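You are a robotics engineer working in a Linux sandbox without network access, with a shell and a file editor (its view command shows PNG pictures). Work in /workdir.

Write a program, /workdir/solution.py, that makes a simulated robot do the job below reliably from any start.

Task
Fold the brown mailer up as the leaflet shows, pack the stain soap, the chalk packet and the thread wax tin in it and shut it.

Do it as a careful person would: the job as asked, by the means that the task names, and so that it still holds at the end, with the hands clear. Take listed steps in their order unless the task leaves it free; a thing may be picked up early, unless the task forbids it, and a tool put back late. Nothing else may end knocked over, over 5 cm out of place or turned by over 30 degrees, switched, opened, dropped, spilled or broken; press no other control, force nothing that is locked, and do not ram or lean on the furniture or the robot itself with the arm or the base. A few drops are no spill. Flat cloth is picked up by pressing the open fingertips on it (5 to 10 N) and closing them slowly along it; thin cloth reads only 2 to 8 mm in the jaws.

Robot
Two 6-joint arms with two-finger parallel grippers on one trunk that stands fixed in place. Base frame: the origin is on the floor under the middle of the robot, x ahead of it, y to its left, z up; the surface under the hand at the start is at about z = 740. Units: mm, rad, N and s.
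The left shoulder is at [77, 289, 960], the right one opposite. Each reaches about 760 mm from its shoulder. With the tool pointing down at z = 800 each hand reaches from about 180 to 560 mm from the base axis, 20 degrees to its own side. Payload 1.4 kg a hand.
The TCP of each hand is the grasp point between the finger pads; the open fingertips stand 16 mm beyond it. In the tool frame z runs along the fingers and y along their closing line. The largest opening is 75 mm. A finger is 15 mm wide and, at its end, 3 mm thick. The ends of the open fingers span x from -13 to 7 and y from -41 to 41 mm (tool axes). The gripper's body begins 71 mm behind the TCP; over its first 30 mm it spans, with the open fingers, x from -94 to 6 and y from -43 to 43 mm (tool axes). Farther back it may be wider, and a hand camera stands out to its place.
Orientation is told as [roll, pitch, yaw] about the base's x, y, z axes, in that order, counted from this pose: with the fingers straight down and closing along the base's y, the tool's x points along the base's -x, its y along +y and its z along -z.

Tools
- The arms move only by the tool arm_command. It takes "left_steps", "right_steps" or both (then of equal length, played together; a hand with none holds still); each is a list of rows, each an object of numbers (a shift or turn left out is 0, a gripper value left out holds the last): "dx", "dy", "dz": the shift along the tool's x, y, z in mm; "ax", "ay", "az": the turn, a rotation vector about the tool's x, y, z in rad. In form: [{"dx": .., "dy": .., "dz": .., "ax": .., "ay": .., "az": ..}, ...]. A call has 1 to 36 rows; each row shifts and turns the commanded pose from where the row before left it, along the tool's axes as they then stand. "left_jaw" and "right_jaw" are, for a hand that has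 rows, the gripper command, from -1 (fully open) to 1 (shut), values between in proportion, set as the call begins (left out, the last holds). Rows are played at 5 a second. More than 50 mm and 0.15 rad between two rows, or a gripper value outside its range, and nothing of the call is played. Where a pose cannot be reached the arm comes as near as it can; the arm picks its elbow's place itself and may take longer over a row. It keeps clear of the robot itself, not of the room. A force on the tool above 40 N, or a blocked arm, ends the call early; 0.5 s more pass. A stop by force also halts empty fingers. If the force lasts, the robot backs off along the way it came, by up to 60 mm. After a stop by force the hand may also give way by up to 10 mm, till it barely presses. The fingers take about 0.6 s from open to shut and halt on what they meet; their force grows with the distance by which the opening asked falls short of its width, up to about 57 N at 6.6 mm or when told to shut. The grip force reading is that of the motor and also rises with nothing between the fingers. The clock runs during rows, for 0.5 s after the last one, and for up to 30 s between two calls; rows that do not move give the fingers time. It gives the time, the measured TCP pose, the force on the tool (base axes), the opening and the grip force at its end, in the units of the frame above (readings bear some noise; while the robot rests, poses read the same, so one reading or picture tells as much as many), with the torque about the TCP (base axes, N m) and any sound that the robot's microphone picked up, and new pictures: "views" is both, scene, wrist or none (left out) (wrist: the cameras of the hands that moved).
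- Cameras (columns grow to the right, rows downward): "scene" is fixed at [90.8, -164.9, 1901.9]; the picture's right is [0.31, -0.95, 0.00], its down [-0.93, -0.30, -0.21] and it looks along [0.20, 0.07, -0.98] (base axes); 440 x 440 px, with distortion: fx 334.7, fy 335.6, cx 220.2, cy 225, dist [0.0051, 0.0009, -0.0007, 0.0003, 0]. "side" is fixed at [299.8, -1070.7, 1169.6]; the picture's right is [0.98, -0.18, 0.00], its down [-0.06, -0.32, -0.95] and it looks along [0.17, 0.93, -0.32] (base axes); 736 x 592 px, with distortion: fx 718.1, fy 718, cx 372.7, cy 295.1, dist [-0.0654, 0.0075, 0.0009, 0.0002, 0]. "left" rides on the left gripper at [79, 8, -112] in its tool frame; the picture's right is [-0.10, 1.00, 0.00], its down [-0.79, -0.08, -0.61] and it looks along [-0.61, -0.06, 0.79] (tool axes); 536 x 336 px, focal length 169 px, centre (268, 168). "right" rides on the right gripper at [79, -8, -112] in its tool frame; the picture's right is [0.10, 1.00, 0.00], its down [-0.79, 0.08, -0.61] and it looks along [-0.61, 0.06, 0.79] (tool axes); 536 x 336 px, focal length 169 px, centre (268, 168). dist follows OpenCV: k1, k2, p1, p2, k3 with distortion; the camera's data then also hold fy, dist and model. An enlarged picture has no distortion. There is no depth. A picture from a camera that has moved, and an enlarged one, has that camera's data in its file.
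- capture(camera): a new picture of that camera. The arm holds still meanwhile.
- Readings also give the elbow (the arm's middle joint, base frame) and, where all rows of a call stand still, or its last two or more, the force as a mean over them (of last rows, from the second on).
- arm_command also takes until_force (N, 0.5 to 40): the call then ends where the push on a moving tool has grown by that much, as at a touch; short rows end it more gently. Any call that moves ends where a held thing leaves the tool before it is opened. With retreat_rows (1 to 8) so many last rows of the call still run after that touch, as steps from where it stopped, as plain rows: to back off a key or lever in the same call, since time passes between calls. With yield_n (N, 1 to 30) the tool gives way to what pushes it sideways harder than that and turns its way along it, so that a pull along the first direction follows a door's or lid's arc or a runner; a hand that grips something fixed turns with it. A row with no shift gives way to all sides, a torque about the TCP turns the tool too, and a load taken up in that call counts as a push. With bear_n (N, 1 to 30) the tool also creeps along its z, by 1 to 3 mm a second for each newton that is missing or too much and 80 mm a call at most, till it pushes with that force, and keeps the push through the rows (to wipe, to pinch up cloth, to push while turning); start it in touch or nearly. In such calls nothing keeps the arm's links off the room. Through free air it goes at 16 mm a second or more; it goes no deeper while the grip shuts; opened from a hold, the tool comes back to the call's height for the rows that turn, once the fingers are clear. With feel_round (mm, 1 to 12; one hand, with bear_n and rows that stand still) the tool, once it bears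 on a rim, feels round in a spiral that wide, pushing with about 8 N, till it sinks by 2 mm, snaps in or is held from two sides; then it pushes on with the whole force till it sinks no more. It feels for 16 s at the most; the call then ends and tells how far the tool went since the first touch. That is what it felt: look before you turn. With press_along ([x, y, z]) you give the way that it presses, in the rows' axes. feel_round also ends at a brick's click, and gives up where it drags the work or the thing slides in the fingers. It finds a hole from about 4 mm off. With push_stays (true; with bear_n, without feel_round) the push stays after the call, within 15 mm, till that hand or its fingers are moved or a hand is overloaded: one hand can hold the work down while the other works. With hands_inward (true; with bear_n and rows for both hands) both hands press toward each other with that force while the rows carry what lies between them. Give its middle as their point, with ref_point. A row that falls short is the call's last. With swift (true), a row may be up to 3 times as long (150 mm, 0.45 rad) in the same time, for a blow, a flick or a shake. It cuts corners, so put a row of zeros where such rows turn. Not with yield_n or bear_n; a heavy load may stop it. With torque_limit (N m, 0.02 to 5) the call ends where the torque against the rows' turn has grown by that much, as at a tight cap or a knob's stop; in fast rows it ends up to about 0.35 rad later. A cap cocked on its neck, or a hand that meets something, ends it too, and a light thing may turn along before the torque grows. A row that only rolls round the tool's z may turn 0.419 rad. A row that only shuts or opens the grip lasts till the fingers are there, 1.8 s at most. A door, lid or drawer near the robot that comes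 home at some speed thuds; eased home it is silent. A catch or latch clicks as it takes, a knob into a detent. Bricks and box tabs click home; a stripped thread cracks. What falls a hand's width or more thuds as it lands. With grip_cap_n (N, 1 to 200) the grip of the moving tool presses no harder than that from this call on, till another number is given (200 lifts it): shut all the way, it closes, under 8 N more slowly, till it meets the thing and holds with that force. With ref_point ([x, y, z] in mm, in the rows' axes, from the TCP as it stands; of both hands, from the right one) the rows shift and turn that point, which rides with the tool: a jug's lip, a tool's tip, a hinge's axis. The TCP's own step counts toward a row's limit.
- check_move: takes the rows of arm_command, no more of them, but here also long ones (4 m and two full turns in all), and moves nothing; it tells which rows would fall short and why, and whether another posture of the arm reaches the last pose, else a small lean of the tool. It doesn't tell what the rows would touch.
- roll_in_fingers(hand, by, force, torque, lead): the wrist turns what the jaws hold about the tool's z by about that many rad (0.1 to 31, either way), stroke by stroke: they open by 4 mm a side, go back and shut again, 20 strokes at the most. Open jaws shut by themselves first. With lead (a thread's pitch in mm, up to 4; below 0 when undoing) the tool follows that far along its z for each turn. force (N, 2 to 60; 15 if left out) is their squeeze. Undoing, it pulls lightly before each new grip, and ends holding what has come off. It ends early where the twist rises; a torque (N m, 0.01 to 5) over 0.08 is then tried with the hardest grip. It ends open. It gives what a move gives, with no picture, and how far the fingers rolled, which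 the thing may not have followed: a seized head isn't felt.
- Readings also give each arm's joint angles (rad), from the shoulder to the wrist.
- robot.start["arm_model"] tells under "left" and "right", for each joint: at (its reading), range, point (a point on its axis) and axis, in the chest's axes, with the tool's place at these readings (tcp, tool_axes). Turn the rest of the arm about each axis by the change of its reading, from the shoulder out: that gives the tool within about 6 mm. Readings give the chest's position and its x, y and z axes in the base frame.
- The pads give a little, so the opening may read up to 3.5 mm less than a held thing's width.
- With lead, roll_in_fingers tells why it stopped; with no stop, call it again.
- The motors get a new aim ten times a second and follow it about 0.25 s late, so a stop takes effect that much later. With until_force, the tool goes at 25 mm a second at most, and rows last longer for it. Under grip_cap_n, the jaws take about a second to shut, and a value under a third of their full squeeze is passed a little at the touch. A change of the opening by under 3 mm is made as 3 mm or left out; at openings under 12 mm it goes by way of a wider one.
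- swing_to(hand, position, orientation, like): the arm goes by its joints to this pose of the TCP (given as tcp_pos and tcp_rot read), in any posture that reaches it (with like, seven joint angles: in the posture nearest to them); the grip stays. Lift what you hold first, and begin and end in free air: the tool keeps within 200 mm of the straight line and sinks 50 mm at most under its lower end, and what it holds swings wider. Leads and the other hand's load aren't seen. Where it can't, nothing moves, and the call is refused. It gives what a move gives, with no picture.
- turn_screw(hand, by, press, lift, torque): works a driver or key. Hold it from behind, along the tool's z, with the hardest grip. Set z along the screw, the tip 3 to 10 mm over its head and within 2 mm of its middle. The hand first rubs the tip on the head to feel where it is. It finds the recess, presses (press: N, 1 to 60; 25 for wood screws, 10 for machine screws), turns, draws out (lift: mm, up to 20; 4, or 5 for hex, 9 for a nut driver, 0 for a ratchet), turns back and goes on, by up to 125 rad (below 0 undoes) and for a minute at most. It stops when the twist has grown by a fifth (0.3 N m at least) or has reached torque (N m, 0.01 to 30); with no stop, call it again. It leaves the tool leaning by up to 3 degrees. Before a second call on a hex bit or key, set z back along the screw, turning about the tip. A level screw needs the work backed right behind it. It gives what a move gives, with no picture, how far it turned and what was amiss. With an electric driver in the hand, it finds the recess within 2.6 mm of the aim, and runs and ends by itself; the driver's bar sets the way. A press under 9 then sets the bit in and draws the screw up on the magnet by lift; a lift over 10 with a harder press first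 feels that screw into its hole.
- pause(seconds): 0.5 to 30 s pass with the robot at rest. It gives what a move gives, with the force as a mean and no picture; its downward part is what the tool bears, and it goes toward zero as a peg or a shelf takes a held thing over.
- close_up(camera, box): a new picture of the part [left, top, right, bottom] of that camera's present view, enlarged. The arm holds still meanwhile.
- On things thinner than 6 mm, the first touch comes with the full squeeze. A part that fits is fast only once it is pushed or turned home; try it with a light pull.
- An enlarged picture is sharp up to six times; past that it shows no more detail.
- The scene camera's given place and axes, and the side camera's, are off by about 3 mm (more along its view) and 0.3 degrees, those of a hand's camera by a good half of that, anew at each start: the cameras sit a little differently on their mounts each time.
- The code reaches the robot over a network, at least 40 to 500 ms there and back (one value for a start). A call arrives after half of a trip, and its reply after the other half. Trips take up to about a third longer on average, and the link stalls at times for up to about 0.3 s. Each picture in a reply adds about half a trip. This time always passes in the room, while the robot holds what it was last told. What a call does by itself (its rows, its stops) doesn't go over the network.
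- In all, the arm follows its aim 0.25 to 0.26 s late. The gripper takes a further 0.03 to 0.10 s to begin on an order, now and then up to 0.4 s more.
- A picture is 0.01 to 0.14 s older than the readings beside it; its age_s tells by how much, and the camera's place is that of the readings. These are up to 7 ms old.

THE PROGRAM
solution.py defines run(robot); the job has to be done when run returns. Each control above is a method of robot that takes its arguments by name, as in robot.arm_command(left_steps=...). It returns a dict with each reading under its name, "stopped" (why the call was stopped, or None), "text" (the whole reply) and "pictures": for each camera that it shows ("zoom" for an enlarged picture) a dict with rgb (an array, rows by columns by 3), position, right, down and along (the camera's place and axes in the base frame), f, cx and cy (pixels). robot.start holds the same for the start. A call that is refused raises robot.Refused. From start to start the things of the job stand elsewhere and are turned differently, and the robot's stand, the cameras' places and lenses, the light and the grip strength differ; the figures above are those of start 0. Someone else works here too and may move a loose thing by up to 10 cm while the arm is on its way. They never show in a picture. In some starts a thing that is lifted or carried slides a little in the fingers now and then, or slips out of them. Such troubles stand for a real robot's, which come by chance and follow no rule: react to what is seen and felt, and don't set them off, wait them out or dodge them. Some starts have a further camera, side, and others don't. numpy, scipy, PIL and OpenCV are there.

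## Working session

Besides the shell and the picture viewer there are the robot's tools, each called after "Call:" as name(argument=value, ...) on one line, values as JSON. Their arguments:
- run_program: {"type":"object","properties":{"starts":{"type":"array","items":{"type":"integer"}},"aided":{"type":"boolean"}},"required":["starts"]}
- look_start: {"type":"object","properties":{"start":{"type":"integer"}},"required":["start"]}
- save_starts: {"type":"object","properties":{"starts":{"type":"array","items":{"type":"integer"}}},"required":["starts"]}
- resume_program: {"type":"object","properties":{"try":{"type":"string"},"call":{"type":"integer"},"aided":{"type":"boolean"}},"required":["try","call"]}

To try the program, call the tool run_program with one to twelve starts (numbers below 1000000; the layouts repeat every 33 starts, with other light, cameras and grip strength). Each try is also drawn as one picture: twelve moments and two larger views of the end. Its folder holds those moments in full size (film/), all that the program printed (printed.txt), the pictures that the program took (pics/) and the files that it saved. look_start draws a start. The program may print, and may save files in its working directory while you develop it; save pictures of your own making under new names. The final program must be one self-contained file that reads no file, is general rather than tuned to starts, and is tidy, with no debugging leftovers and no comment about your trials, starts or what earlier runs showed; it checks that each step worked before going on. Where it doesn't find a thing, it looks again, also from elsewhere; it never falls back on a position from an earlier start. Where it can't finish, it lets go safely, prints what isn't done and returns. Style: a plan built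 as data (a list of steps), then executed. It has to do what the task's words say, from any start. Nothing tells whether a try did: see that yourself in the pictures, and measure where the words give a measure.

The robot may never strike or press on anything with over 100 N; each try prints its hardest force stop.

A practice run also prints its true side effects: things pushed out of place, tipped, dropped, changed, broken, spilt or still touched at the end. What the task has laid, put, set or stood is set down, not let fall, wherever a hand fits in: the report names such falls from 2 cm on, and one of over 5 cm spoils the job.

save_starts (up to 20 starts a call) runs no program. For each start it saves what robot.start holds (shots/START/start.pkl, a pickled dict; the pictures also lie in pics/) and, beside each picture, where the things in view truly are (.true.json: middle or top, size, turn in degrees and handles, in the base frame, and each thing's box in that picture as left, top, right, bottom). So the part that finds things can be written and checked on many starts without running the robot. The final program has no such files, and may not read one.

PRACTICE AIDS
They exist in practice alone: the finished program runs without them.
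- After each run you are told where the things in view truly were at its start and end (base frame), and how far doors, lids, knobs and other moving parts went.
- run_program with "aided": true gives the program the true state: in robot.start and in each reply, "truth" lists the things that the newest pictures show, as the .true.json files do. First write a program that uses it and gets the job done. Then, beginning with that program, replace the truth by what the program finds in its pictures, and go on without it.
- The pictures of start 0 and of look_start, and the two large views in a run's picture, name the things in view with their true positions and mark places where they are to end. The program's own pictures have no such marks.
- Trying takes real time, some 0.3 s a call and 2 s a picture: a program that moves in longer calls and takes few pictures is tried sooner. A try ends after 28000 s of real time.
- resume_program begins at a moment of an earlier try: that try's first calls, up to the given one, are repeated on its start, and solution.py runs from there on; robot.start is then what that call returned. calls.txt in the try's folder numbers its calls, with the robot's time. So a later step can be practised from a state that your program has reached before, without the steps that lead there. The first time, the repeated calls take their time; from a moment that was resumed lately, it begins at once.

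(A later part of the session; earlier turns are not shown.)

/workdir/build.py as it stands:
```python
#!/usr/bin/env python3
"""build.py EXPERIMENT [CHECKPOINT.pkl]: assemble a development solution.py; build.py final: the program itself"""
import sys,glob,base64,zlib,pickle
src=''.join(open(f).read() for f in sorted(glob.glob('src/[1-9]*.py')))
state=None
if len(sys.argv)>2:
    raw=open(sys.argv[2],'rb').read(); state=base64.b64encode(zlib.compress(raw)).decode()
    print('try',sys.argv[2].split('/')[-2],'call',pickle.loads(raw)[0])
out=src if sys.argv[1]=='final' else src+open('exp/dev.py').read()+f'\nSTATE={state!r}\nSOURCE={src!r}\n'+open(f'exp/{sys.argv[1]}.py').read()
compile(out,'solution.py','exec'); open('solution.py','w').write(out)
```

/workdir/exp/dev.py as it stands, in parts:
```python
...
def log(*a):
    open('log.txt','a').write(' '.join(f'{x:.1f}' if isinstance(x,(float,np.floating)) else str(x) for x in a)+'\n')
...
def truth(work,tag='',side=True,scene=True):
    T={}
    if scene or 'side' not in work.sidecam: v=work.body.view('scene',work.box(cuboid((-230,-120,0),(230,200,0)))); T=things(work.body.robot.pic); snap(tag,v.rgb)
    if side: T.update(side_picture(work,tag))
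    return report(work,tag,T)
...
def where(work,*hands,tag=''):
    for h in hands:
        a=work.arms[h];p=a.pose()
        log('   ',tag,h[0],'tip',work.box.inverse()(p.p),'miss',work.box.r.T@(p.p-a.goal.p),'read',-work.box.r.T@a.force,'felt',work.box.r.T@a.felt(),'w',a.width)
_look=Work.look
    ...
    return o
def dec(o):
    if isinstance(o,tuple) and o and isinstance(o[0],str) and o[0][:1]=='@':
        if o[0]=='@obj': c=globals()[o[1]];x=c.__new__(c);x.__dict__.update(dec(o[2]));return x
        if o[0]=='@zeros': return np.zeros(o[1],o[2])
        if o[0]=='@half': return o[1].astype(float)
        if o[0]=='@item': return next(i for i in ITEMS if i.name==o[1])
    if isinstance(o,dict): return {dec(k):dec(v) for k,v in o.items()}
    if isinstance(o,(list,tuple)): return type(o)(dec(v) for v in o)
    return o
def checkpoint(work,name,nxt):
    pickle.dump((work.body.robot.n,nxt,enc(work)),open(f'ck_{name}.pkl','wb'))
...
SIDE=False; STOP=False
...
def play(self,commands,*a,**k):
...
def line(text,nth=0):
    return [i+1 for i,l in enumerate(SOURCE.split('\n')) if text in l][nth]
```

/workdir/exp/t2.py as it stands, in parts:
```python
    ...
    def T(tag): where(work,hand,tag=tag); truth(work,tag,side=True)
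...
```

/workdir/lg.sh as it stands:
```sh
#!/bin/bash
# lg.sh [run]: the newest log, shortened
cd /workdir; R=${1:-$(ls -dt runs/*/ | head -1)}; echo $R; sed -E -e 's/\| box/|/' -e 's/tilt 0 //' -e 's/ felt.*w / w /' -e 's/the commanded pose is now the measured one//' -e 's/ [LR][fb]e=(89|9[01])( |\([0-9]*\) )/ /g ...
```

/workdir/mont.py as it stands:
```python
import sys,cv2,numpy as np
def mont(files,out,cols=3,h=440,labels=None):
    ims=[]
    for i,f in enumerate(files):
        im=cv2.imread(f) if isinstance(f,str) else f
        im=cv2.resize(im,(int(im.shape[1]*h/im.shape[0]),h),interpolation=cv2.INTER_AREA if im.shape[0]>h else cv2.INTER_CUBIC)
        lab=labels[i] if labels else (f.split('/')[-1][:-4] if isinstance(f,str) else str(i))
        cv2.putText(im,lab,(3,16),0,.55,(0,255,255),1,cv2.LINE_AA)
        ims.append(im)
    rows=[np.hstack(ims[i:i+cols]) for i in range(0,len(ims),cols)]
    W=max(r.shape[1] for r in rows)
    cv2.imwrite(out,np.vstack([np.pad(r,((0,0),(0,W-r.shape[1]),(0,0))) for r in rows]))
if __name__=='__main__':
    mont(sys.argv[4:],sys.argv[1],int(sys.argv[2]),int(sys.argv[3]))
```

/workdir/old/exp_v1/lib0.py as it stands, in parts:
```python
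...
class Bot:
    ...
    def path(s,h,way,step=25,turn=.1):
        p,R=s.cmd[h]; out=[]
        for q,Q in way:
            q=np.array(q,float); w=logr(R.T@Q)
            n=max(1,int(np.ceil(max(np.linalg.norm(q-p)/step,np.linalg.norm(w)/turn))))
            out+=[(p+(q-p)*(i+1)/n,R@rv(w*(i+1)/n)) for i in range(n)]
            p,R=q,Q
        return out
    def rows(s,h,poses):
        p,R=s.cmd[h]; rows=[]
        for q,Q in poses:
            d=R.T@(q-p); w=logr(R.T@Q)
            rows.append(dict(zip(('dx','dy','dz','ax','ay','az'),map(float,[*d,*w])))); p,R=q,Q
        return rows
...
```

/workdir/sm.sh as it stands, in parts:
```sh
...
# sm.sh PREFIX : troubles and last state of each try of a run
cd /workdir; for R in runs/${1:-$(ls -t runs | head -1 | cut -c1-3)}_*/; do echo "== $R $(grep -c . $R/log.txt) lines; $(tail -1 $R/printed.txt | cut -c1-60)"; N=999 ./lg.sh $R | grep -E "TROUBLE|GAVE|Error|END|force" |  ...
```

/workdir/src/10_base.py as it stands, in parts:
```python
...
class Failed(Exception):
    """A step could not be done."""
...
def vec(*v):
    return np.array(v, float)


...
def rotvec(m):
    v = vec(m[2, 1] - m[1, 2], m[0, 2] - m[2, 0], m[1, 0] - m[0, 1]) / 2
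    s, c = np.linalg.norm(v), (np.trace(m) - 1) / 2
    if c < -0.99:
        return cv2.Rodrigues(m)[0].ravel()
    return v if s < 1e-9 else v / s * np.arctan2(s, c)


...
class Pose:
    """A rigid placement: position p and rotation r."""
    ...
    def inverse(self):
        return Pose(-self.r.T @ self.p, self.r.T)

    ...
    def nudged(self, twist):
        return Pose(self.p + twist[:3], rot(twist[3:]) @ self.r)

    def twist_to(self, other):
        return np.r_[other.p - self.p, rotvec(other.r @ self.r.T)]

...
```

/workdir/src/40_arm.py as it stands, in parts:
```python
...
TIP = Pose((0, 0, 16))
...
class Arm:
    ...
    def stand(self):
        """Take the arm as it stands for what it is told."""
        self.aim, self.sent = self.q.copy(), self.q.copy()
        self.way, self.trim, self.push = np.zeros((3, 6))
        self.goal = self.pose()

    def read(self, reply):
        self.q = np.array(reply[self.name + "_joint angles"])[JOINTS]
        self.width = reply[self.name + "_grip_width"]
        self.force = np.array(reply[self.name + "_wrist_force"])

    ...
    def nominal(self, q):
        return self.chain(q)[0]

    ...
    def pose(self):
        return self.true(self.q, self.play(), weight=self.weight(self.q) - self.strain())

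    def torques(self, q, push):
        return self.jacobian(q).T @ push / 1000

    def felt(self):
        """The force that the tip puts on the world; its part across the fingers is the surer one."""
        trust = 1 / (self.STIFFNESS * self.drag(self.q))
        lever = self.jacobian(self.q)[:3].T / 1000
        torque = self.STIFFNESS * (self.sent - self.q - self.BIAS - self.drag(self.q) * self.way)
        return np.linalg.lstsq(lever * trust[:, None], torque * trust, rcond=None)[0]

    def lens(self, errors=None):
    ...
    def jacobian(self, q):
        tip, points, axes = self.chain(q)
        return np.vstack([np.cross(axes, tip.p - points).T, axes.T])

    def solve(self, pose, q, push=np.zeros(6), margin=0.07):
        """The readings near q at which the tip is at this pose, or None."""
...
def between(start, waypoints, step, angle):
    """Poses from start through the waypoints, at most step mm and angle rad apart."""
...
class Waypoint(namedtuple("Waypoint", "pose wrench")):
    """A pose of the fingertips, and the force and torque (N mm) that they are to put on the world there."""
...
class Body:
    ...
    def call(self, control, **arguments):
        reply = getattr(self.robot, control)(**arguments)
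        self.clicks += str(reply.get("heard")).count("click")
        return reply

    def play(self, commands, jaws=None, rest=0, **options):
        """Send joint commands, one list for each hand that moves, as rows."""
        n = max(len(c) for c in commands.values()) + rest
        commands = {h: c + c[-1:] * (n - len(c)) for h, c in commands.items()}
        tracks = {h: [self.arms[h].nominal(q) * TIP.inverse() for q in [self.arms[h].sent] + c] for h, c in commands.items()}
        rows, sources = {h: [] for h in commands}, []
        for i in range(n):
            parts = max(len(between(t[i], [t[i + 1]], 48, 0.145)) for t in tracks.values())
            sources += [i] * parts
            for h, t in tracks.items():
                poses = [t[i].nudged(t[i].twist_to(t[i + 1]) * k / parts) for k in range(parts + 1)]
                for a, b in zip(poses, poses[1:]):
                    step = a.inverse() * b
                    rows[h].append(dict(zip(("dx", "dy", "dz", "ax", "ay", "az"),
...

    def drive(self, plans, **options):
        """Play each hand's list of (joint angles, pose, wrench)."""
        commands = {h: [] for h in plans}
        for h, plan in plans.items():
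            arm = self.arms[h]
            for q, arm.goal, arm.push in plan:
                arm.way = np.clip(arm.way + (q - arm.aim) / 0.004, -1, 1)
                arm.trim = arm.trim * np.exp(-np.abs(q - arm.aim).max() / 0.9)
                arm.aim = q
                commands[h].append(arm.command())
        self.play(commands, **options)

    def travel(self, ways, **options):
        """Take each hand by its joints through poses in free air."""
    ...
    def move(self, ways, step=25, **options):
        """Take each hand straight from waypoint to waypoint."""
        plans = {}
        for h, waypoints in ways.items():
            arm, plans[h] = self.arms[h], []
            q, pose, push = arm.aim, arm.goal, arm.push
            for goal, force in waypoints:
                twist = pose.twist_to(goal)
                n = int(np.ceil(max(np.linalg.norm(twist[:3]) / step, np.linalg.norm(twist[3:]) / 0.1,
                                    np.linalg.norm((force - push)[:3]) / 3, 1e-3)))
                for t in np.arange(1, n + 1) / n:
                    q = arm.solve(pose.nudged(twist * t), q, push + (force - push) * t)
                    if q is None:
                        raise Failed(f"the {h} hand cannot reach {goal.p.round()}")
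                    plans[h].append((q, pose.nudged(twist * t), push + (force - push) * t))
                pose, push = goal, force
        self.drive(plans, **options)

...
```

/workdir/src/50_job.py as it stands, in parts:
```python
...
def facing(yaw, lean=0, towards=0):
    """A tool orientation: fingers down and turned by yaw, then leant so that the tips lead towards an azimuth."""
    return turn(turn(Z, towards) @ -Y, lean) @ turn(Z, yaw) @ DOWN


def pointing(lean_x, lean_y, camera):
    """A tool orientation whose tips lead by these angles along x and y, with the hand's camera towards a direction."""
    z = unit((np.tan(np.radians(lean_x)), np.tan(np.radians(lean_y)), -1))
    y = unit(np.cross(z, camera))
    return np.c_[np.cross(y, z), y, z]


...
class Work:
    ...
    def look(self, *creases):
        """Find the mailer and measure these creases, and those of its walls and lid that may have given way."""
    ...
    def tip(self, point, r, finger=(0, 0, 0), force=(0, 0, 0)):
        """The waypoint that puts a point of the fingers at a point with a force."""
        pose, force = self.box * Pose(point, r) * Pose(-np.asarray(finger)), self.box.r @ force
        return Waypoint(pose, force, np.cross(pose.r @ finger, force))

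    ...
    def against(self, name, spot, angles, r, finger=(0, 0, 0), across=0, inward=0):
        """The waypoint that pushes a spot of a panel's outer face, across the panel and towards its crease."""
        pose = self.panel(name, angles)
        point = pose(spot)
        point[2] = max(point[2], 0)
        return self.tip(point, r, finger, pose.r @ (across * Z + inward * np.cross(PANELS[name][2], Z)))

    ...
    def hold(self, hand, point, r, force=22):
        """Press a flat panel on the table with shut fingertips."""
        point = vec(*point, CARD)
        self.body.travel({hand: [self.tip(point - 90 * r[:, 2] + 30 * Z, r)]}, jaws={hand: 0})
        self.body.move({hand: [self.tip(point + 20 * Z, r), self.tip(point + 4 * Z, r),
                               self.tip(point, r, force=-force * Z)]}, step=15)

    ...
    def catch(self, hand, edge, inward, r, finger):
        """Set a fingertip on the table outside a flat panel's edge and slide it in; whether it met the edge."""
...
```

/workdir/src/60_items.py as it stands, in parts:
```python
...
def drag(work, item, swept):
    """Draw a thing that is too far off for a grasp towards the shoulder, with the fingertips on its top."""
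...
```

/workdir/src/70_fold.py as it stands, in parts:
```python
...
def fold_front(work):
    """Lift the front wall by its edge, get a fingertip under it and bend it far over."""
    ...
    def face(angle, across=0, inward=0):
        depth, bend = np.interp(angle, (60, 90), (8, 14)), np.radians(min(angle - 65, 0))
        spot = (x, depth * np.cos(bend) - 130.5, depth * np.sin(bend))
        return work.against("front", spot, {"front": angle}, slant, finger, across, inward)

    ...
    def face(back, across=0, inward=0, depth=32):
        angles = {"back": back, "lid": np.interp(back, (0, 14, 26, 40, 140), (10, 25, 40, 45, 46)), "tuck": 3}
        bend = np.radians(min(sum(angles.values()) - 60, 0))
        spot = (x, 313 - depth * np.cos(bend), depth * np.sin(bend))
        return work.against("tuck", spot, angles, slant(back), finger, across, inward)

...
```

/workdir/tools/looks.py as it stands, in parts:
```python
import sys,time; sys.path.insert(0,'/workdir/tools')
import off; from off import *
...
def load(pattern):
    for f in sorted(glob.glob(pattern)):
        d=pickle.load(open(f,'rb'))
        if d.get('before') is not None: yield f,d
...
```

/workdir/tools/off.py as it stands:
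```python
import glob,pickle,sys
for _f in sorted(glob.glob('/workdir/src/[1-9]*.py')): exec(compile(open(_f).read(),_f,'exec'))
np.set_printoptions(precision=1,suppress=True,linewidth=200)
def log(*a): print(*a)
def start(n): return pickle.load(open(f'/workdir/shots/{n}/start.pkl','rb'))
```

View /workdir/v/a.png

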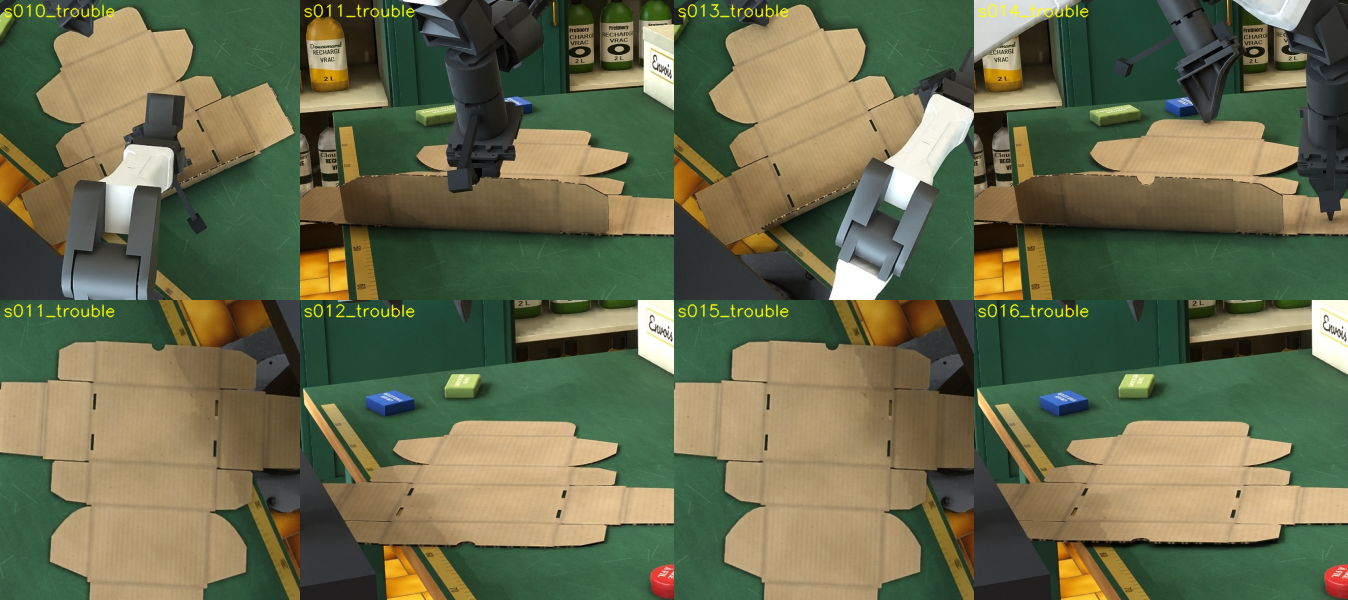

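```bash
cd /workdir; cat > tools/ck.py <<'EOF'
import sys; sys.path.insert(0,'/workdir/tools')
import off; from off import *
_d=open('/workdir/exp/dev.py').read(); exec(_d[_d.index('def dec('):_d.index('def checkpoint')])
def ck(path):
    n,nxt,e=pickle.load(open(path,'rb')); w=dec(e); w.arms=w.body.arms; w.__dict__.setdefault('latched',set()); return w
def offset(w,h,way):
    a=w.arms[h]; q=a.solve(way.pose,a.zero,way.wrench); c=q+a.torques(q,way.wrench)/a.STIFFNESS+a.drag(q)*np.sign(a.torques(q,way.wrench))+a.BIAS
    t=a.nominal(q).twist_to(a.nominal(c)); tc=(a.nominal(c)*TIP.inverse()).p-(a.nominal(q)*TIP.inverse()).p
    return round(np.linalg.norm(tc),1),round(np.degrees(np.linalg.norm(t[3:])),1),np.degrees(c-q)
EOF
cat > /tmp/s.py <<'EOF'
import sys; sys.path.insert(0,'tools')
from ck import *
for r in ('059_start14','077_start0','077_start7','077_start13','077_start2','077_start5'):
    w=ck(f'runs/{r}/ck_raise_back.pkl')
    print(r,w.box.p[:2],offset(w,'right',w.tip((215,0,3),pointing(0,32,-Y),force=-22*Z)),offset(w,'right',w.tip((0,-12,3),pointing(0,25,-Y),force=-25*Z))[:2],offset(w,'left',w.tip((-12,28,3),pointing(14,-25,-X),force=-25*Z))[:2])
EOF
python3 /tmp/s.py;  N=999 W=170 NOITEM=1 ./lg.sh runs/077_start0 | grep -v "scene\|left \(stain\|chalk\)\|right thread\|calibrate\|trouble:\|w 7[45]" | sed -e 's/<run_path>.Failed: //' | cut -c1-150 | sed -n 5,52p
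```

```text
059_start14 [383.5 -24.5] (np.float64(151.1), np.float64(23.0), array([ 0. ,  9.6,  5.3,  7.6,  5.8, -1. ])) (np.float64(120.7), np.float64(20.8)) (np.float64(116.1), np.float64(18.9))
077_start0 [367.4 -14.5] (np.float64(153.2), np.float64(25.0), array([0. , 9.3, 5.3, 9.4, 5.5, 1. ])) (np.float64(126.8), np.float64(22.6)) (np.float64(116.5), np.float64(20.2))
077_start7 [386.1 -12.5] (np.float64(152.7), np.float64(23.7), array([ 0. ,  9.5,  5.3,  8.3,  6.2, -1.2])) (np.float64(125.5), np.float64(21.6)) (np.float64(108.8), np.float64(17.5))
077_start13 [389.9 -24.6] (np.float64(164.8), np.float64(27.0), array([ 0. ,  9.6,  5.6, 10.8,  5.4,  1.2])) (np.float64(137.1), np.float64(24.9)) (np.float64(123.3), np.float64(20.7))
077_start2 [389.9 -29.4] (np.float64(154.6), np.float64(23.1), array([ 0. , 10. ,  5.4,  7.3,  5.8, -0.9])) (np.float64(119.8), np.float64(20.7)) (np.float64(132.3), np.float64(22.3))
077_start5 [363.5  36.4] (np.float64(171.3), np.float64(28.3), array([ 0. ,  9.6,  5.7, 12.3,  4.9,  1. ])) (np.float64(150.9), np.float64(26.7)) (np.float64(97.9), np.float64(16.9))
    [38] right stain soap: None true 239 310 749 y39 t0
[94] clear_table:  | 279 -58 -91 err -0.8 4.1 -0.6
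   note 97 ["left hand out of reach, approached as far as the arm can: row 12 (row 12: the arm would meet the robot's body; short by 6.0 mm and 0.017 
[97] TROUBLE in slide_blank : an arm was stopped: ['left hand out of reach, approached as far as the arm can'] @ ['slide_blank:1132', 'slide_stroke:11
     l tip [-178.9   42.2    1.8] miss [0. 0. 0.] read [ -2.9  -3.2 -10. ] w 0.0
     r tip [ 26.6 139.1   4.2] miss [0. 0. 0.] read [ -6.7   6.9 -10.3] w 0.0
[103] slide_blank:  | 315 -35 -62 err -0.8 4.0 -0.3
   note 106 ['stopped in row 5 (right hand): the force on the tool passed its limit at 40 N (the readings are from after the stop); ']
[106] TROUBLE in slide_blank : an arm was stopped: stopped in row 5 (right hand): the force on the tool passed its limit at 40 N (the readings are fro
     l tip [-180.8  171.6    0.2] miss [0. 0. 0.] read [ 2.4  2.  -2.9] w 0.0
     r tip [65.3 40.8  4.9] miss [0. 0. 0.] read [ 0.2 -2.8  1.1] w 0.0
[112] slide_blank:  | 317 -33 -62 err -0.7 4.7 -0.2
[118] slide_blank:  | 358 -14 -35 err -1.4 4.3 -0.5
[124] slide_blank:  | 368 -19 -30 err -1.2 4.6 0.2
[163] fold_front: front=2 | 368 -18 -29 err -0.9 4.0 -0.7
[163] TROUBLE in fold_front : the crease of the front stands at 0 degrees @ ['check:1704']
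[168] fold_front: front=2 | 368 -18 -29 err -0.9 4.0 -0.7
[187] fold_front: front=79 | 369 -19 -29 err -1.6 4.5 -0.4
[210] raise_back: front=79 back=38 lid=32(28) tuck=1 | 368 -19 -29 err -0.8 3.5 -0.2
[223] fold_back: front=65(80) back=94(79) Lbe=-13(0) lid=32(47) tuck=1 | 369 -19 -29 err -10.0 -11.7 -0.2
[237] place_mailer: front=80 lid=34 tuck=1 | 389 -8 -89 err -1.2 4.5 -0.2
[287] fold_ears_r: front=74 Rfe=80 lid=34 tuck=1 | 389 -8 -89 err -0.5 3.9 -0.2
[287] TROUBLE in fold_ears_r : the crease of the right back ear stands at -3 degrees @ ['check:1704']
[292] fold_ears_r: front=74 Rfe=80 lid=34 tuck=1 | 389 -8 -89 err -0.6 3.8 -0.2
[334] fold_ears_r: front=72 Rfe=82 lid=34 tuck=1 | 389 -9 -89 err -0.4 4.6 -0.3
[334] TROUBLE in fold_ears_r : the crease of the right back ear stands at -3 degrees @ ['check:1704']
[339] fold_ears_r: front=72 Rfe=82 lid=34(38) tuck=1 | 389 -9 -89 err -0.5 4.5 -0.3
[381] fold_ears_r: front=72 back=84 Rfe=84 Rbe=76 tuck=1 | 389 -10 -89 err -0.7 5.1 -0.4
[431] fold_ears_l: front=72 back=76 Lfe=18 Rfe=84 Rbe=76 tuck=1 | 378 -10 -86 err -0.2 4.0 0.2
[431] TROUBLE in fold_ears_l : the crease of the left back ear stands at -3 degrees @ ['check:1704']
[436] fold_ears_l: front=72 back=76 Lfe=18 Rfe=84 Rbe=76 tuck=1 | 378 -10 -86 err -0.3 3.8 0.3
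[484] fold_ears_l: front=76(72) back=80 Lfe=77 Rfe=84 Lbe=76(80) tuck=1 | 378 -10 -85 err -0.4 4.4 -0.7
[504] open_lid: front=74 back=88 Lfe=77 Rfe=84 Lbe=76(80) tuck=-1 | 381 -10 -86 err -1.0 3.6 -0.5
   note 546 ['heard: click, click']
[560] roll_side_r: front=88 back=88 Lfe=77 Lbe=75(80) tuck=-1 | 387 -12 -84 err -1.2 3.9 -0.1
   note 597 ['heard: click, click']
[610] roll_side_l: front=88 tuck=-1 | 386 -9 -86 err -1.6 3.8 0.0
[636] pack_soap: front=88 tuck=-1 | 386 -9 -86 err -1.6 3.3 0.1
[662] pack_packet: front=88 tuck=-1 | 386 -9 -86 err -1.6 3.3 0.1
[688] pack_tin: front=90 tuck=-1 | 385 -9 -86 err -0.9 3.9 0.1
[724] fold_wing_r: front=90 Rwing=89(93) tuck=-0 | 385 -7 -85 err -1.1 3.4 -0.3
[743] TROUBLE in fold_wing_l : the left hand cannot reach [415.  84. 879.] @ ['fold_wing:1589', 'follow:789', 'move:780']
     l tip [-94.3  41.6 147. ] miss [2.  0.7 8.5] read [ 3.5  1.  -2.1] w 55.1
     r tip [ 45.5  52.1 175.6] miss [ 0.5 -1.1 -4. ] read [-0.3 -1.6 -5.3] w 2.3
[755] fold_wing_l: front=90 Lwing=52 Rwing=89(93) tuck=-0 | 388 -7 -85 err -0.6 4.0 -0.5
[772] TROUBLE in fold_wing_l : the left hand cannot reach [420.  73. 879.] @ ['fold_wing:1589', 'follow:789', 'move:780']
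     l tip [-83.6  37.7 141.6] miss [ 0.8 -0.7  3.1] read [ 1.3  4.1 -1.4] w 50.2
     r tip [ 46.1  51.9 174.9] miss [ 1.1 -1.2 -4.7] read [ 2.4 -3.9 -5.9] w 2.3
```

```bash
cd /workdir; N=999 W=170 NOITEM=1 ./lg.sh runs/077_start7 | grep -v "scene\|left \(stain\|chalk\)\|right thread\|calibrate\|w 7[45]" | sed -e 's/<run_path>.Failed: //' | cut -c1-170 | sed -n 5,22p
```

```text
[94] clear_table:  | 474 66 -133 err -0.7 -8.2 0.0
[100] slide_blank:  | 402 43 -108 err -1.2 -9.1 -0.1
[106] slide_blank:  | 403 27 -68 err -0.6 -8.7 0.4
[112] slide_blank:  | 383 13 -40 err -1.3 -8.7 -0.3
[118] slide_blank:  | 387 -3 -31 err -1.1 -8.9 0.4
[157] fold_front: front=81 | 387 -4 -30 err -0.9 -8.5 -0.4
[180] raise_back: front=81 back=41 lid=27 tuck=1 | 387 -3 -30 err -1.0 -9.5 -0.3
[193] fold_back: front=74 back=88 lid=29 tuck=1 | 387 -3 -30 err -0.7 -8.7 -0.4
[207] place_mailer: front=74 lid=29 tuck=1 | 390 9 -90 err -0.8 -8.9 -0.0
[257] fold_ears_r: front=76(72) back=74 Rfe=78 Rbe=76 tuck=1 | 390 8 -90 err -0.6 -8.6 -0.1
[307] fold_ears_l: front=76 back=76 Lfe=79 Rfe=78 Lbe=78 Rbe=76 tuck=1 | 391 9 -90 err -1.3 -8.9 -0.0
[327] open_lid: front=76 back=82 Lfe=79 Rfe=78 Lbe=78 Rbe=76 | 392 9 -91 err -0.9 -8.5 0.3
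[384] TROUBLE in roll_side_r : the right side wall's tabs have not clicked home @ ['roll_side:1548']
     l tip [-187.4  -18.4  130.6] miss [2.6 1.6 0.6] read [-0.4 -3.7  0.3] w 0.0
     r tip [104.7 -44.2  68.9] miss [  4.7  -6.4 -15.1] read [ 1.3 -3.1  1.9] w 44.4
[386] trouble: front=85 back=83 Rbe=89(78) Rtop=44(0) Rinner=98(0) | 334 -16 -94 tilt 9 err 57.1 16.5 3.3
[395] roll_side_r: front=86 back=82 Lfe=79 Rfe=82 Rbe=80 Router=51 Rtop=33(0) Rinner=72(0) lid=-7 tuck=-1 | 336 -7 -93 err -1.2 -7.8 -0.3
   note 425 ["right hand out of reach, approached as far as the arm can: row 1 (row 1: the arm would meet the robot's body; short by 23.0 mm and 0.087 rad)"]
```

```bash
cd /workdir; grep -h "note 97" runs/077_start0/log.txt | cut -c1-400; R=runs/077_start0; python3 mont.py v/a.png 1 260 $R/s*_fold_back.jpg $(ls $R/s*_fold_ears_r.jpg | head -1) $(ls $R/s*_fold_ears_l.jpg | head -1)
```

```text
   note 97 ["left hand out of reach, approached as far as the arm can: row 12 (row 12: the arm would meet the robot's body; short by 6.0 mm and 0.017 rad)"]
```

View /workdir/v/a.png

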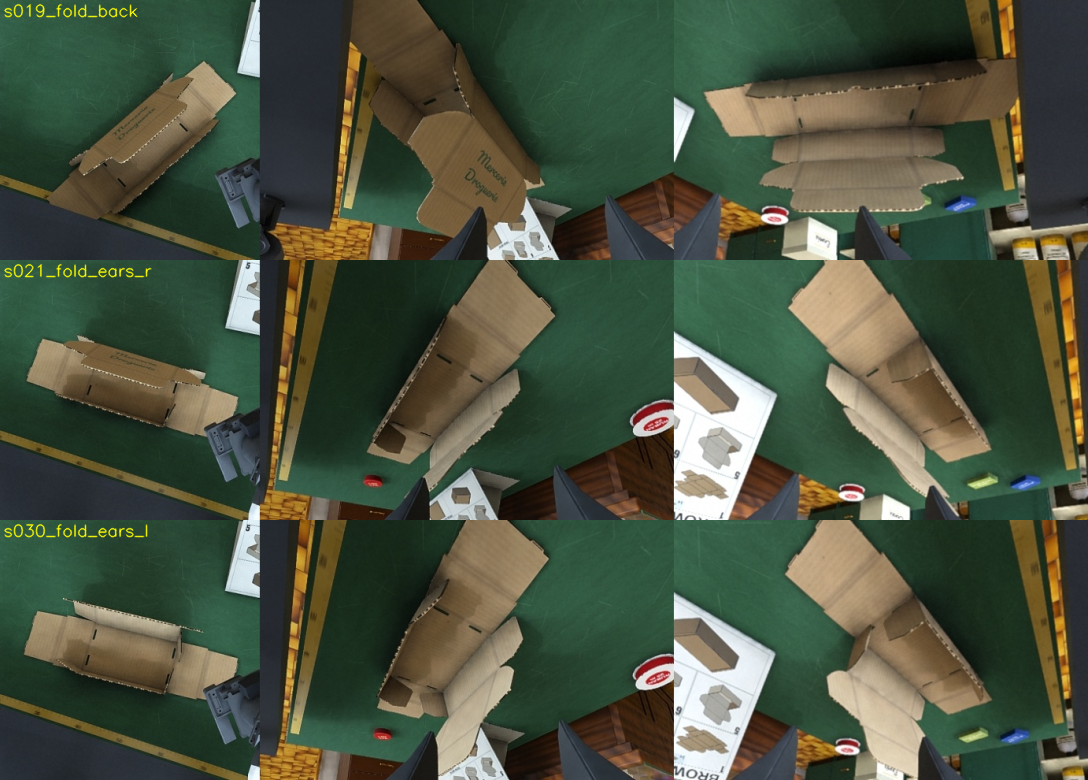

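```bash
cd /workdir; cat > exp/t1.py <<'EOF'
FEED=False; STOP=False; SIDE=False
def TRACE(f,l,n):
    if f in('catch','hold'): return 1
    if f=='fold_front' and l<=line('face(35, 4.5, 3)]}, 3)'): return 2
def experiment(work,nxt):
    global TRACE
    fold_front(work); TRACE=None; work.look('front')
    r=work.body.robot; a=work.arms['left']
    def row(**k): return dict(dict(dx=0,dy=0,dz=0,ax=0,ay=0,az=0),**k)
    work.body.travel({'left':[Waypoint(Pose((300,200,900),facing(0,0,0)))]},rest=2)
    x=r.arm_command(left_steps=[row(dx=-10),row(),row()]); log('start',x['left_tcp_pos'])
    x=r.arm_command(left_steps=[row(dx=40)]*5+[row(dx=-40)]*5+[row()]*2); log('there and back',x['left_tcp_pos'],x['text'][:600])
    x=r.arm_command(left_steps=[row(dx=40)]*5+[row()]*2); log('there',x['left_tcp_pos'])
    x=r.arm_command(left_steps=[row(dx=-40)]*5+[row()]*2); log('back',x['left_tcp_pos'])
EOF
python3 build.py t1 runs/077_start13/ck_fold_front.pkl
```

```text
try 077_start13 call 105
```

Call:
resume_program(try="077_start13", call=105, aided=true)

```text
start 13: the program ran to its end; ended at 303 s after 29 calls; force stops 0; side effects: none; picture: runs/078_start13/film.png
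truly, at the start (base frame, mm): brown mailer middle [575.0, 57.0, 741.0], turned 74.0 degrees; stain soap middle [492.0, 430.0, 749.0], turned -114.0 degrees; brown mailer inside top [571.0, 59.0, 743.0], turned 74.0 degrees; chalk packet middle [411.0, 336.0, 748.0], turned 73.0 degrees; thread wax tin middle [502.0, -341.0, 748.0], turned -134.0 degrees; brown mailer left lid wing middle [359.0, -3.0, 741.0], turned to 0.0 degrees (shut 90.0, open 0.0); brown mailer left back ear middle [448.0, -39.0, 741.0], turned to 0.0 degrees (shut 90.0, open 0.0); brown mailer tuck flap middle [305.0, 136.0, 741.0], turned to -0.0 degrees (shut 90.0, open 0.0); brown mailer right lid wing middle [424.0, 224.0, 741.0], turned to 0.0 degrees (shut 90.0, open 0.0); brown mailer left inner wall middle [515.0, -147.0, 741.0], turned to 0.0 degrees (shut 90.0, open 0.0); brown mailer left wall top middle [526.0, -111.0, 741.0], turned to 0.0 degrees (shut 90.0, open 0.0); brown mailer lid middle [392.0, 110.0, 741.0], turned to -0.0 degrees (shut 90.0, open 0.0); brown mailer left outer wall middle [536.0, -75.0, 741.0], turned to 0.0 degrees (shut 90.0, open 0.0); brown mailer back wall middle [482.0, 84.0, 741.0], turned to -0.0 degrees (shut 90.0, open 0.0); brown mailer right back ear middle [519.0, 206.0, 741.0], turned to 0.0 degrees (shut 90.0, open 0.0); brown mailer left front ear middle [630.0, -91.0, 741.0], turned to -0.0 degrees (shut 90.0, open 0.0)
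truly, at the end (base frame, mm): brown mailer middle [384.0, -27.0, 741.0], turned -26.0 degrees; stain soap middle [492.0, 430.0, 749.0], turned -114.0 degrees; brown mailer inside top [386.0, -24.0, 743.0], turned -26.0 degrees; chalk packet middle [370.0, 393.0, 748.0], turned 106.0 degrees; thread wax tin middle [502.0, -341.0, 748.0], turned -134.0 degrees; brown mailer left lid wing middle [361.0, 196.0, 742.0], turned to 0.4 degrees (shut 90.0, open 0.0); brown mailer left back ear middle [310.0, 113.0, 742.0], turned to 0.4 degrees (shut 90.0, open 0.0); brown mailer lid middle [467.0, 144.0, 742.0], turned to 0.0 degrees (shut 90.0, open 0.0); brown mailer back wall middle [426.0, 59.0, 741.0], turned to 0.0 degrees (shut 90.0, open 0.0); brown mailer left outer wall middle [260.0, 32.0, 742.0], turned to 0.0 degrees (shut 90.0, open 0.0); brown mailer left wall top middle [226.0, 48.0, 742.0], turned to -0.1 degrees (shut 90.0, open 0.0); brown mailer left inner wall middle [192.0, 65.0, 741.0], turned to -0.0 degrees (shut 90.0, open 0.0); brown mailer tuck flap middle [506.0, 226.0, 742.0], turned to 0.0 degrees (shut 90.0, open 0.0); brown mailer left front ear middle [229.0, -58.0, 742.0], turned to 0.2 degrees (shut 90.0, open 0.0); brown mailer right lid wing middle [573.0, 94.0, 742.0], turned to 0.3 degrees (shut 90.0, open 0.0); brown mailer right back ear middle [540.0, 3.0, 742.0], turned to 0.3 degrees (shut 90.0, open 0.0)
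truly, parts that move: brown mailer left lid wing turns from 90 (shut) to 0 (open) degrees: 0 at the start, 0 to 0.4 on the way, 0.4 at the end; brown mailer left back ear turns from 90 (shut) to 0 (open) degrees: 0 at the start, 0 to 0.4 on the way, 0.4 at the end; brown mailer tuck flap turns from 90 (shut) to 0 (open) degrees: -0 at the start, -0 to 0.3 on the way, 0 at the end; brown mailer right lid wing turns from 90 (shut) to 0 (open) degrees: 0 at the start, 0 to 0.4 on the way, 0.3 at the end; brown mailer left inner wall turns from 90 (shut) to 0 (open) degrees: 0 at the start, 0 to 0 on the way, -0 at the end; brown mailer left wall top turns from 90 (shut) to 0 (open) degrees: 0 at the start, -0.1 to 0 on the way, -0.1 at the end; brown mailer lid turns from 90 (shut) to 0 (open) degrees: -0 at the start, -0 to -0 on the way, 0 at the end; brown mailer left outer wall turns from 90 (shut) to 0 (open) degrees: 0 at the start, 0 to 0 on the way, 0 at the end
```

```bash
cd /workdir; W=420 ./lg.sh
```

```text
runs/078_start13/
    106 hold:991 l tip [-39.1  64.8 107.3] miss [-7.2 -0.3 -5.2] read [ 6.4 -0.6  1. ] w 0.0
    107 hold:992 l tip [-19.8  28.1   1.5] miss [-7.8  0.1 -1.5] read [  2.   -2.7 -27.7] w 0.0
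    108 fold_front:1335 r tip [  44.8 -134.3   85. ] miss [ 2.8 -4.3  3.5] read [3.6 2.6 0.2] w 30.4
[109] fold_front1335:  | 383 -27 -26 err 5.5 2.6 0.0
    110 catch:1034 r tip [  44.2 -122.9   11.3] miss [ 2.2 -2.3  1.8] read [-1.1  0.4 -2.8] w 30.4
    111 catch:1035 r tip [  43.9 -123.6    0.5] miss [ 1.9 -3.  -1.1] read [-0.6 -0.2 -6.5] w 30.4
    112 catch:1038 r tip [  45.2 -114.8    1. ] miss [1.4 0.8 0.3] read [ 2.7  7.7 -4.4] w 30.7
    113 fold_front:1337 r tip [  46.2 -114.8    1.7] miss [4.2 1.2 0.1] read [-4.8  4.7 -2.3] w 31.4
[114] fold_front1337:  | 383 -27 -26 err 5.5 2.6 0.0
    115 fold_front:1338 r tip [ 63.2 -52.4  56.4] miss [21.2 56.  19.4] read [-0.2  0.6  2.9] w 30.4
[116] fold_front1338:  | 384 -27 -26 err 4.5 2.6 0.0
    117 fold_front:1339 r tip [  39.8 -125.1   10.7] miss [-2.2  1.8  2.1] read [ 0.4 -1.3 -1.8] w 30.4
[118] fold_front1339:  | 384 -27 -26 err 4.5 2.6 0.0
    119 fold_front:1340 r tip [ 53.9 -71.8  60.4] miss [11.9 30.1 21.5] read [0.3 0.4 4.2] w 30.4
[120] fold_front1340:  | 384 -27 -26 err 4.5 2.6 0.0
[129] : front=0 | 384 -27 -26 err 5.6 2.5 0.7
start [297.2, 198.1, 910.7]
   note 132 ["left hand out of reach, approached as far as the arm can: row 5 (row 5: the arm would meet the robot's body; short by 16.0 mm and 0.0 rad)"]
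there and back [127.0, 200.6, 912.1] time: 299.7
left_tcp_pos: [127.0, 200.6, 912.1]
left_tcp_rot: [-0.012, -0.028, -0.068]
left_wrist_force: [1.3, -0.3, 0.8]
left_torque: [-0.05, 0.0, -0.11]
left_grip_width: 74.9
left_grip_force: 0.2
left_joint angles: [0.756, -0.496, 0.0, 2.461, 1.148, 1.58, 0.688]
left_elbow: [-17.0, 372.8, 1192.0]
left hand out of reach, approached as far as the arm can: row 5 (row 5: the arm would meet the robot's body; short by 16.0 mm and 0.0 rad)
right_tcp_pos: [268.4, -261.8, 1064.9]
right_tcp_rot: [-0.105, -0.663, 0.845]
right_wrist_force: [1.7, 0.4, 2.0]
right_torque: [0.07, -0.04, -0.03]
right_grip_wi
   note 133 ["left hand out of reach, approached as far as the arm can: row 1 (row 1: the arm would meet the robot's body; short by 42.0 mm and 0.0 rad)"]
there [126.8, 200.3, 912.1]
back [320.7, 195.0, 912.6]
```

```bash
cd /workdir; python3 - <<'EOF'
p='src/40_arm.py'; s=open(p).read()
a=s.index('        rows, sources = '); b=s.index('    def drive(')
s=s[:a]+'''        rows, sources, passed = {h: [] for h in commands}, [], {h: [self.arms[h].sent] for h in commands}
        for i in range(n):
            parts = max(len(between(t[i], [t[i + 1]], 48, 0.145)) for t in tracks.values())
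            sources += [i] * parts
            for h, t in tracks.items():
                poses = [t[i].nudged(t[i].twist_to(t[i + 1]) * k / parts) for k in range(parts + 1)]
                passed[h] += list(np.linspace(passed[h][-1], commands[h][i], parts + 1)[1:])
                for a, b in zip(poses, poses[1:]):
                    step = a.inverse() * b
                    rows[h].append(dict(zip(("dx", "dy", "dz", "ax", "ay", "az"),
                                            np.r_[step.p, rotvec(step.r)].tolist())))
        grips = {h + "_jaw": float(np.clip(1 - opening / 37.5, -1, 1)) for h, opening in (jaws or {}).items()}
        for i in range(0, len(sources), 36):
            reply = self.call("arm_command", **{h + "_steps": r[i:i + 36] for h, r in rows.items()}, **grips, **options)
            for arm in self.arms.values():
                arm.read(reply)
            let_go = re.search(r"row (\\d+).*held thing left", reply["stopped"] or "")
            short = re.search(r"(left|right) hand out of reach.*?row (\\d+).*?short by ([\\d.]+)", reply["text"])
            if let_go:
                told, done = {h: [arm.sent] for h, arm in self.arms.items()}, sources[min(i + int(let_go[1]), len(sources)) - 1]
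                for arm in self.arms.values():
                    arm.sent = arm.q.copy()
                return self.play({**told, **{h: c[done:] for h, c in commands.items()}}, jaws, 1, **options)
            if reply["stopped"]:
                for arm in self.arms.values():
                    arm.stand()
                raise Failed(f"an arm was {reply['stopped'].split(';')[0]}")
            if short:
                row = i + int(short[2])
                for h in commands:
                    length = np.linalg.norm([rows[h][row - 1][axis] for axis in ("dx", "dy", "dz")])
                    missing = min(1, float(short[3]) / (length + 0.1)) * (h == short[1])
                    self.arms[h].stand()
                    self.arms[h].sent = passed[h][row] + missing * (passed[h][row - 1] - passed[h][row])
                raise Failed(f"the {short[1]} hand has come to the end of its reach")
        for h, c in commands.items():
            self.arms[h].sent = c[-1]

'''+s[b:]
s=s.replace('''                    q = arm.solve(pose.nudged(twist * t), q, push + (force - push) * t)
                    if q is None:
                        raise Failed(f"the {h} hand cannot reach {goal.p.round()}")
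                    plans[h].append((q, pose.nudged(twist * t), push + (force - push) * t))
''','''                    wrench = arm.bearable(q, push + (force - push) * t)
                    q = arm.solve(pose.nudged(twist * t), q, wrench)
                    if q is None:
                        raise Failed(f"the {h} hand cannot reach {goal.p.round()}")
                    plans[h].append((q, pose.nudged(twist * t), wrench))
''')
s=s.replace('''    def felt(self):
        """The force that the tip puts on the world; its part across the fingers is the surer one."""
        trust = 1 / (self.STIFFNESS * self.drag(self.q))
        lever = self.jacobian(self.q)[:3].T / 1000
        torque = self.STIFFNESS * (self.sent - self.q - self.BIAS - self.drag(self.q) * self.way)
        return np.linalg.lstsq(lever * trust[:, None], torque * trust, rcond=None)[0]
''','''    def bearable(self, q, push):
        """As much of a push as leaves no joint so far behind its command that the arm counts as blocked."""
        return push / max(1, (np.abs(self.torques(q, push)) / self.STIFFNESS + self.drag(q)).max() / 0.155)
''')
open(p,'w').write(s)
p='exp/dev.py'; s=open(p).read()
s=s.replace("'felt',work.box.r.T@a.felt(),","'felt',")
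open(p,'w').write(s)
EOF
grep -n "felt" src/*.py; cat > exp/t1.py <<'EOF'
FEED=False; STOP=False; SIDE=False
def experiment(work,nxt):
    body,hand=work.body,'right'
    work.hold("left", (-12, 28), pointing(14, -25, -X), 20); where(work,'left')
    for x,lx,lean,op,inw,dn in ((42,-5,6,30,9,4),(42,0,12,40,9,4),(42,0,20,40,9,4),(42,0,12,40,9,7),(42,0,12,40,12,6),(42,0,12,40,6,4),(42,-5,6,30,9,4)):
        finger=vec(0,-op/2,0); steep=pointing(lx,lean,-X)
        def edge(angle, across, inward, off=0):
            return work.against("front", (x, -132 - off, 0), {"front": angle}, steep, finger, across, inward)
        def W(): return work.where(hand,finger)
        body.travel({hand: [work.tip((x, -145, 50), steep, finger)]}, jaws={hand: op})
        ok=work.catch(hand, (x, -130.5), Y, steep, finger); out=[W()]
        body.move({hand: [work.tip((x, -131, 0), steep, finger, (0, inw, -dn))]}); out.append(W())
        body.move({hand: [edge(4, 1.5, inw)]}, 2); out.append(W())
        if out[-1][1]<-120: body.move({hand: [edge(10, 2, inw)]}, 2); out.append(W())
        log((x,lx,lean,op,inw,dn),ok,*out); truth(work,side=False)
        body.move({hand: [edge(10, 0, 0), edge(5, 0, 0, 15)]}, 8)
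EOF
python3 build.py t1 runs/077_start13/ck_fold_front.pkl
```

```text
try 077_start13 call 105
```

Call:
resume_program(try="077_start13", call=105, aided=true)

```text
start 13: the program ran to its end; ended at 331 s after 65 calls; force stops 0; side effects: order box is still touched; picture: runs/079_start13/film.png
truly, at the start (base frame, mm): brown mailer middle [575.0, 57.0, 741.0], turned 74.0 degrees; stain soap middle [492.0, 430.0, 749.0], turned -114.0 degrees; brown mailer inside top [571.0, 59.0, 743.0], turned 74.0 degrees; chalk packet middle [411.0, 336.0, 748.0], turned 73.0 degrees; thread wax tin middle [502.0, -341.0, 748.0], turned -134.0 degrees; brown mailer left lid wing middle [359.0, -3.0, 741.0], turned to 0.0 degrees (shut 90.0, open 0.0); brown mailer left back ear middle [448.0, -39.0, 741.0], turned to 0.0 degrees (shut 90.0, open 0.0); brown mailer tuck flap middle [305.0, 136.0, 741.0], turned to -0.0 degrees (shut 90.0, open 0.0); brown mailer right lid wing middle [424.0, 224.0, 741.0], turned to 0.0 degrees (shut 90.0, open 0.0); brown mailer left inner wall middle [515.0, -147.0, 741.0], turned to 0.0 degrees (shut 90.0, open 0.0); brown mailer left wall top middle [526.0, -111.0, 741.0], turned to 0.0 degrees (shut 90.0, open 0.0); brown mailer lid middle [392.0, 110.0, 741.0], turned to -0.0 degrees (shut 90.0, open 0.0); brown mailer left outer wall middle [536.0, -75.0, 741.0], turned to 0.0 degrees (shut 90.0, open 0.0); brown mailer back wall middle [482.0, 84.0, 741.0], turned to -0.0 degrees (shut 90.0, open 0.0); brown mailer right back ear middle [519.0, 206.0, 741.0], turned to 0.0 degrees (shut 90.0, open 0.0); brown mailer left front ear middle [630.0, -91.0, 741.0], turned to -0.0 degrees (shut 90.0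, open 0.0)
truly, at the end (base frame, mm): brown mailer middle [384.0, -27.0, 741.0], turned -26.0 degrees; stain soap middle [492.0, 430.0, 749.0], turned -114.0 degrees; brown mailer inside top [386.0, -23.0, 743.0], turned -26.0 degrees; chalk packet middle [370.0, 393.0, 748.0], turned 106.0 degrees; thread wax tin middle [502.0, -341.0, 748.0], turned -134.0 degrees; brown mailer front wall middle [343.0, -113.0, 742.0], turned to 0.4 degrees (shut 90.0, open 0.0); brown mailer back wall middle [426.0, 60.0, 741.0], turned to 0.0 degrees (shut 90.0, open 0.0); brown mailer right front ear middle [458.0, -167.0, 742.0], turned to 0.2 degrees (shut 90.0, open 0.0); brown mailer left back ear middle [310.0, 114.0, 742.0], turned to 0.4 degrees (shut 90.0, open 0.0); brown mailer left outer wall middle [260.0, 33.0, 742.0], turned to 0.0 degrees (shut 90.0, open 0.0); brown mailer lid middle [467.0, 145.0, 742.0], turned to -0.0 degrees (shut 90.0, open 0.0); brown mailer right back ear middle [540.0, 3.0, 742.0], turned to 0.3 degrees (shut 90.0, open 0.0); brown mailer right outer wall middle [509.0, -87.0, 742.0], turned to 0.0 degrees (shut 90.0, open 0.0); brown mailer left wall top middle [226.0, 49.0, 742.0], turned to -0.1 degrees (shut 90.0, open 0.0); brown mailer left front ear middle [228.0, -57.0, 742.0], turned to 0.2 degrees (shut 90.0, open 0.0); brown mailer left lid wing middle [361.0, 196.0, 742.0], turned to 0.4 degrees (shut 90.0, open 0.0)
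truly, parts that move: brown mailer left lid wing turns from 90 (shut) to 0 (open) degrees: 0 at the start, 0 to 0.4 on the way, 0.4 at the end; brown mailer left back ear turns from 90 (shut) to 0 (open) degrees: 0 at the start, 0 to 0.4 on the way, 0.4 at the end; brown mailer tuck flap turns from 90 (shut) to 0 (open) degrees: -0 at the start, -0 to -0 on the way, 0 at the end; brown mailer right lid wing turns from 90 (shut) to 0 (open) degrees: 0 at the start, 0 to 0 on the way, 0 at the end; brown mailer left inner wall turns from 90 (shut) to 0 (open) degrees: 0 at the start, 0 to 0 on the way, -0 at the end; brown mailer left wall top turns from 90 (shut) to 0 (open) degrees: 0 at the start, -0.1 to 0 on the way, -0.1 at the end; brown mailer lid turns from 90 (shut) to 0 (open) degrees: -0 at the start, -0 to -0 on the way, -0 at the end; brown mailer left outer wall turns from 90 (shut) to 0 (open) degrees: 0 at the start, 0 to 0 on the way, 0 at the end
```

```bash
cd /workdir; W=420 ./lg.sh
```

```text
runs/079_start13/
     l tip [-15.5  28.2   5.9] miss [-3.5  0.2  2.9] read [  1.5  -2.6 -24. ] w 0.0
(42, -5, 6, 30, 9, 4) True [  45.7 -129.1   -0.4] [  46.6 -129.2    0.2] [  47.  -130.3    2. ] [  47.7 -129.2    7.9]
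[115] : front=7(0) | 384 -27 -26 err 4.5 2.6 0.0
(42, 0, 12, 40, 9, 4) True [  45.7 -129.8   -1. ] [  45.3 -130.9   -1.1] [  47.3 -130.6    2.8] [  46.8 -129.8    7.7]
[124] : front=7(0) | 384 -27 -26 err 4.5 2.6 0.0
(42, 0, 20, 40, 9, 4) True [  48.1 -129.3   -0.8] [  48.5 -129.8   -0.8] [  49.8 -130.4    3.2] [  49.9 -129.5    8.9]
[133] : front=8(0) | 384 -27 -26 err 4.5 2.6 0.0
(42, 0, 12, 40, 9, 7) True [  48.2 -129.4   -0.6] [  48.3 -129.5   -0.8] [  49.6 -130.4    3.3] [  49.7 -129.6    8. ]
[142] : front=7(0) | 384 -27 -26 err 4.5 2.6 0.0
(42, 0, 12, 40, 12, 6) True [  48.9 -128.7   -0.5] [  49.5 -129.2   -0.1] [  50.1 -129.5    3.6] [  50.4 -129.     7.8]
[151] : front=8(0) | 384 -27 -26 err 4.5 2.6 0.0
(42, 0, 12, 40, 6, 4) True [  48.3 -128.8   -1.1] [  49.  -128.7   -0.3] [  49.4 -129.     2.7] [  49.4 -128.3    9.4]
[160] : front=8(0) | 384 -27 -26 err 4.5 2.6 0.0
(42, -5, 6, 30, 9, 4) True [  47.7 -127.9   -0.4] [  48.1 -128.4   -0.1] [  48.9 -128.8    1.9] [ 60.7 -83.1  26.6]
[169] :  | 384 -27 -26 err 4.5 2.6 0.0
```

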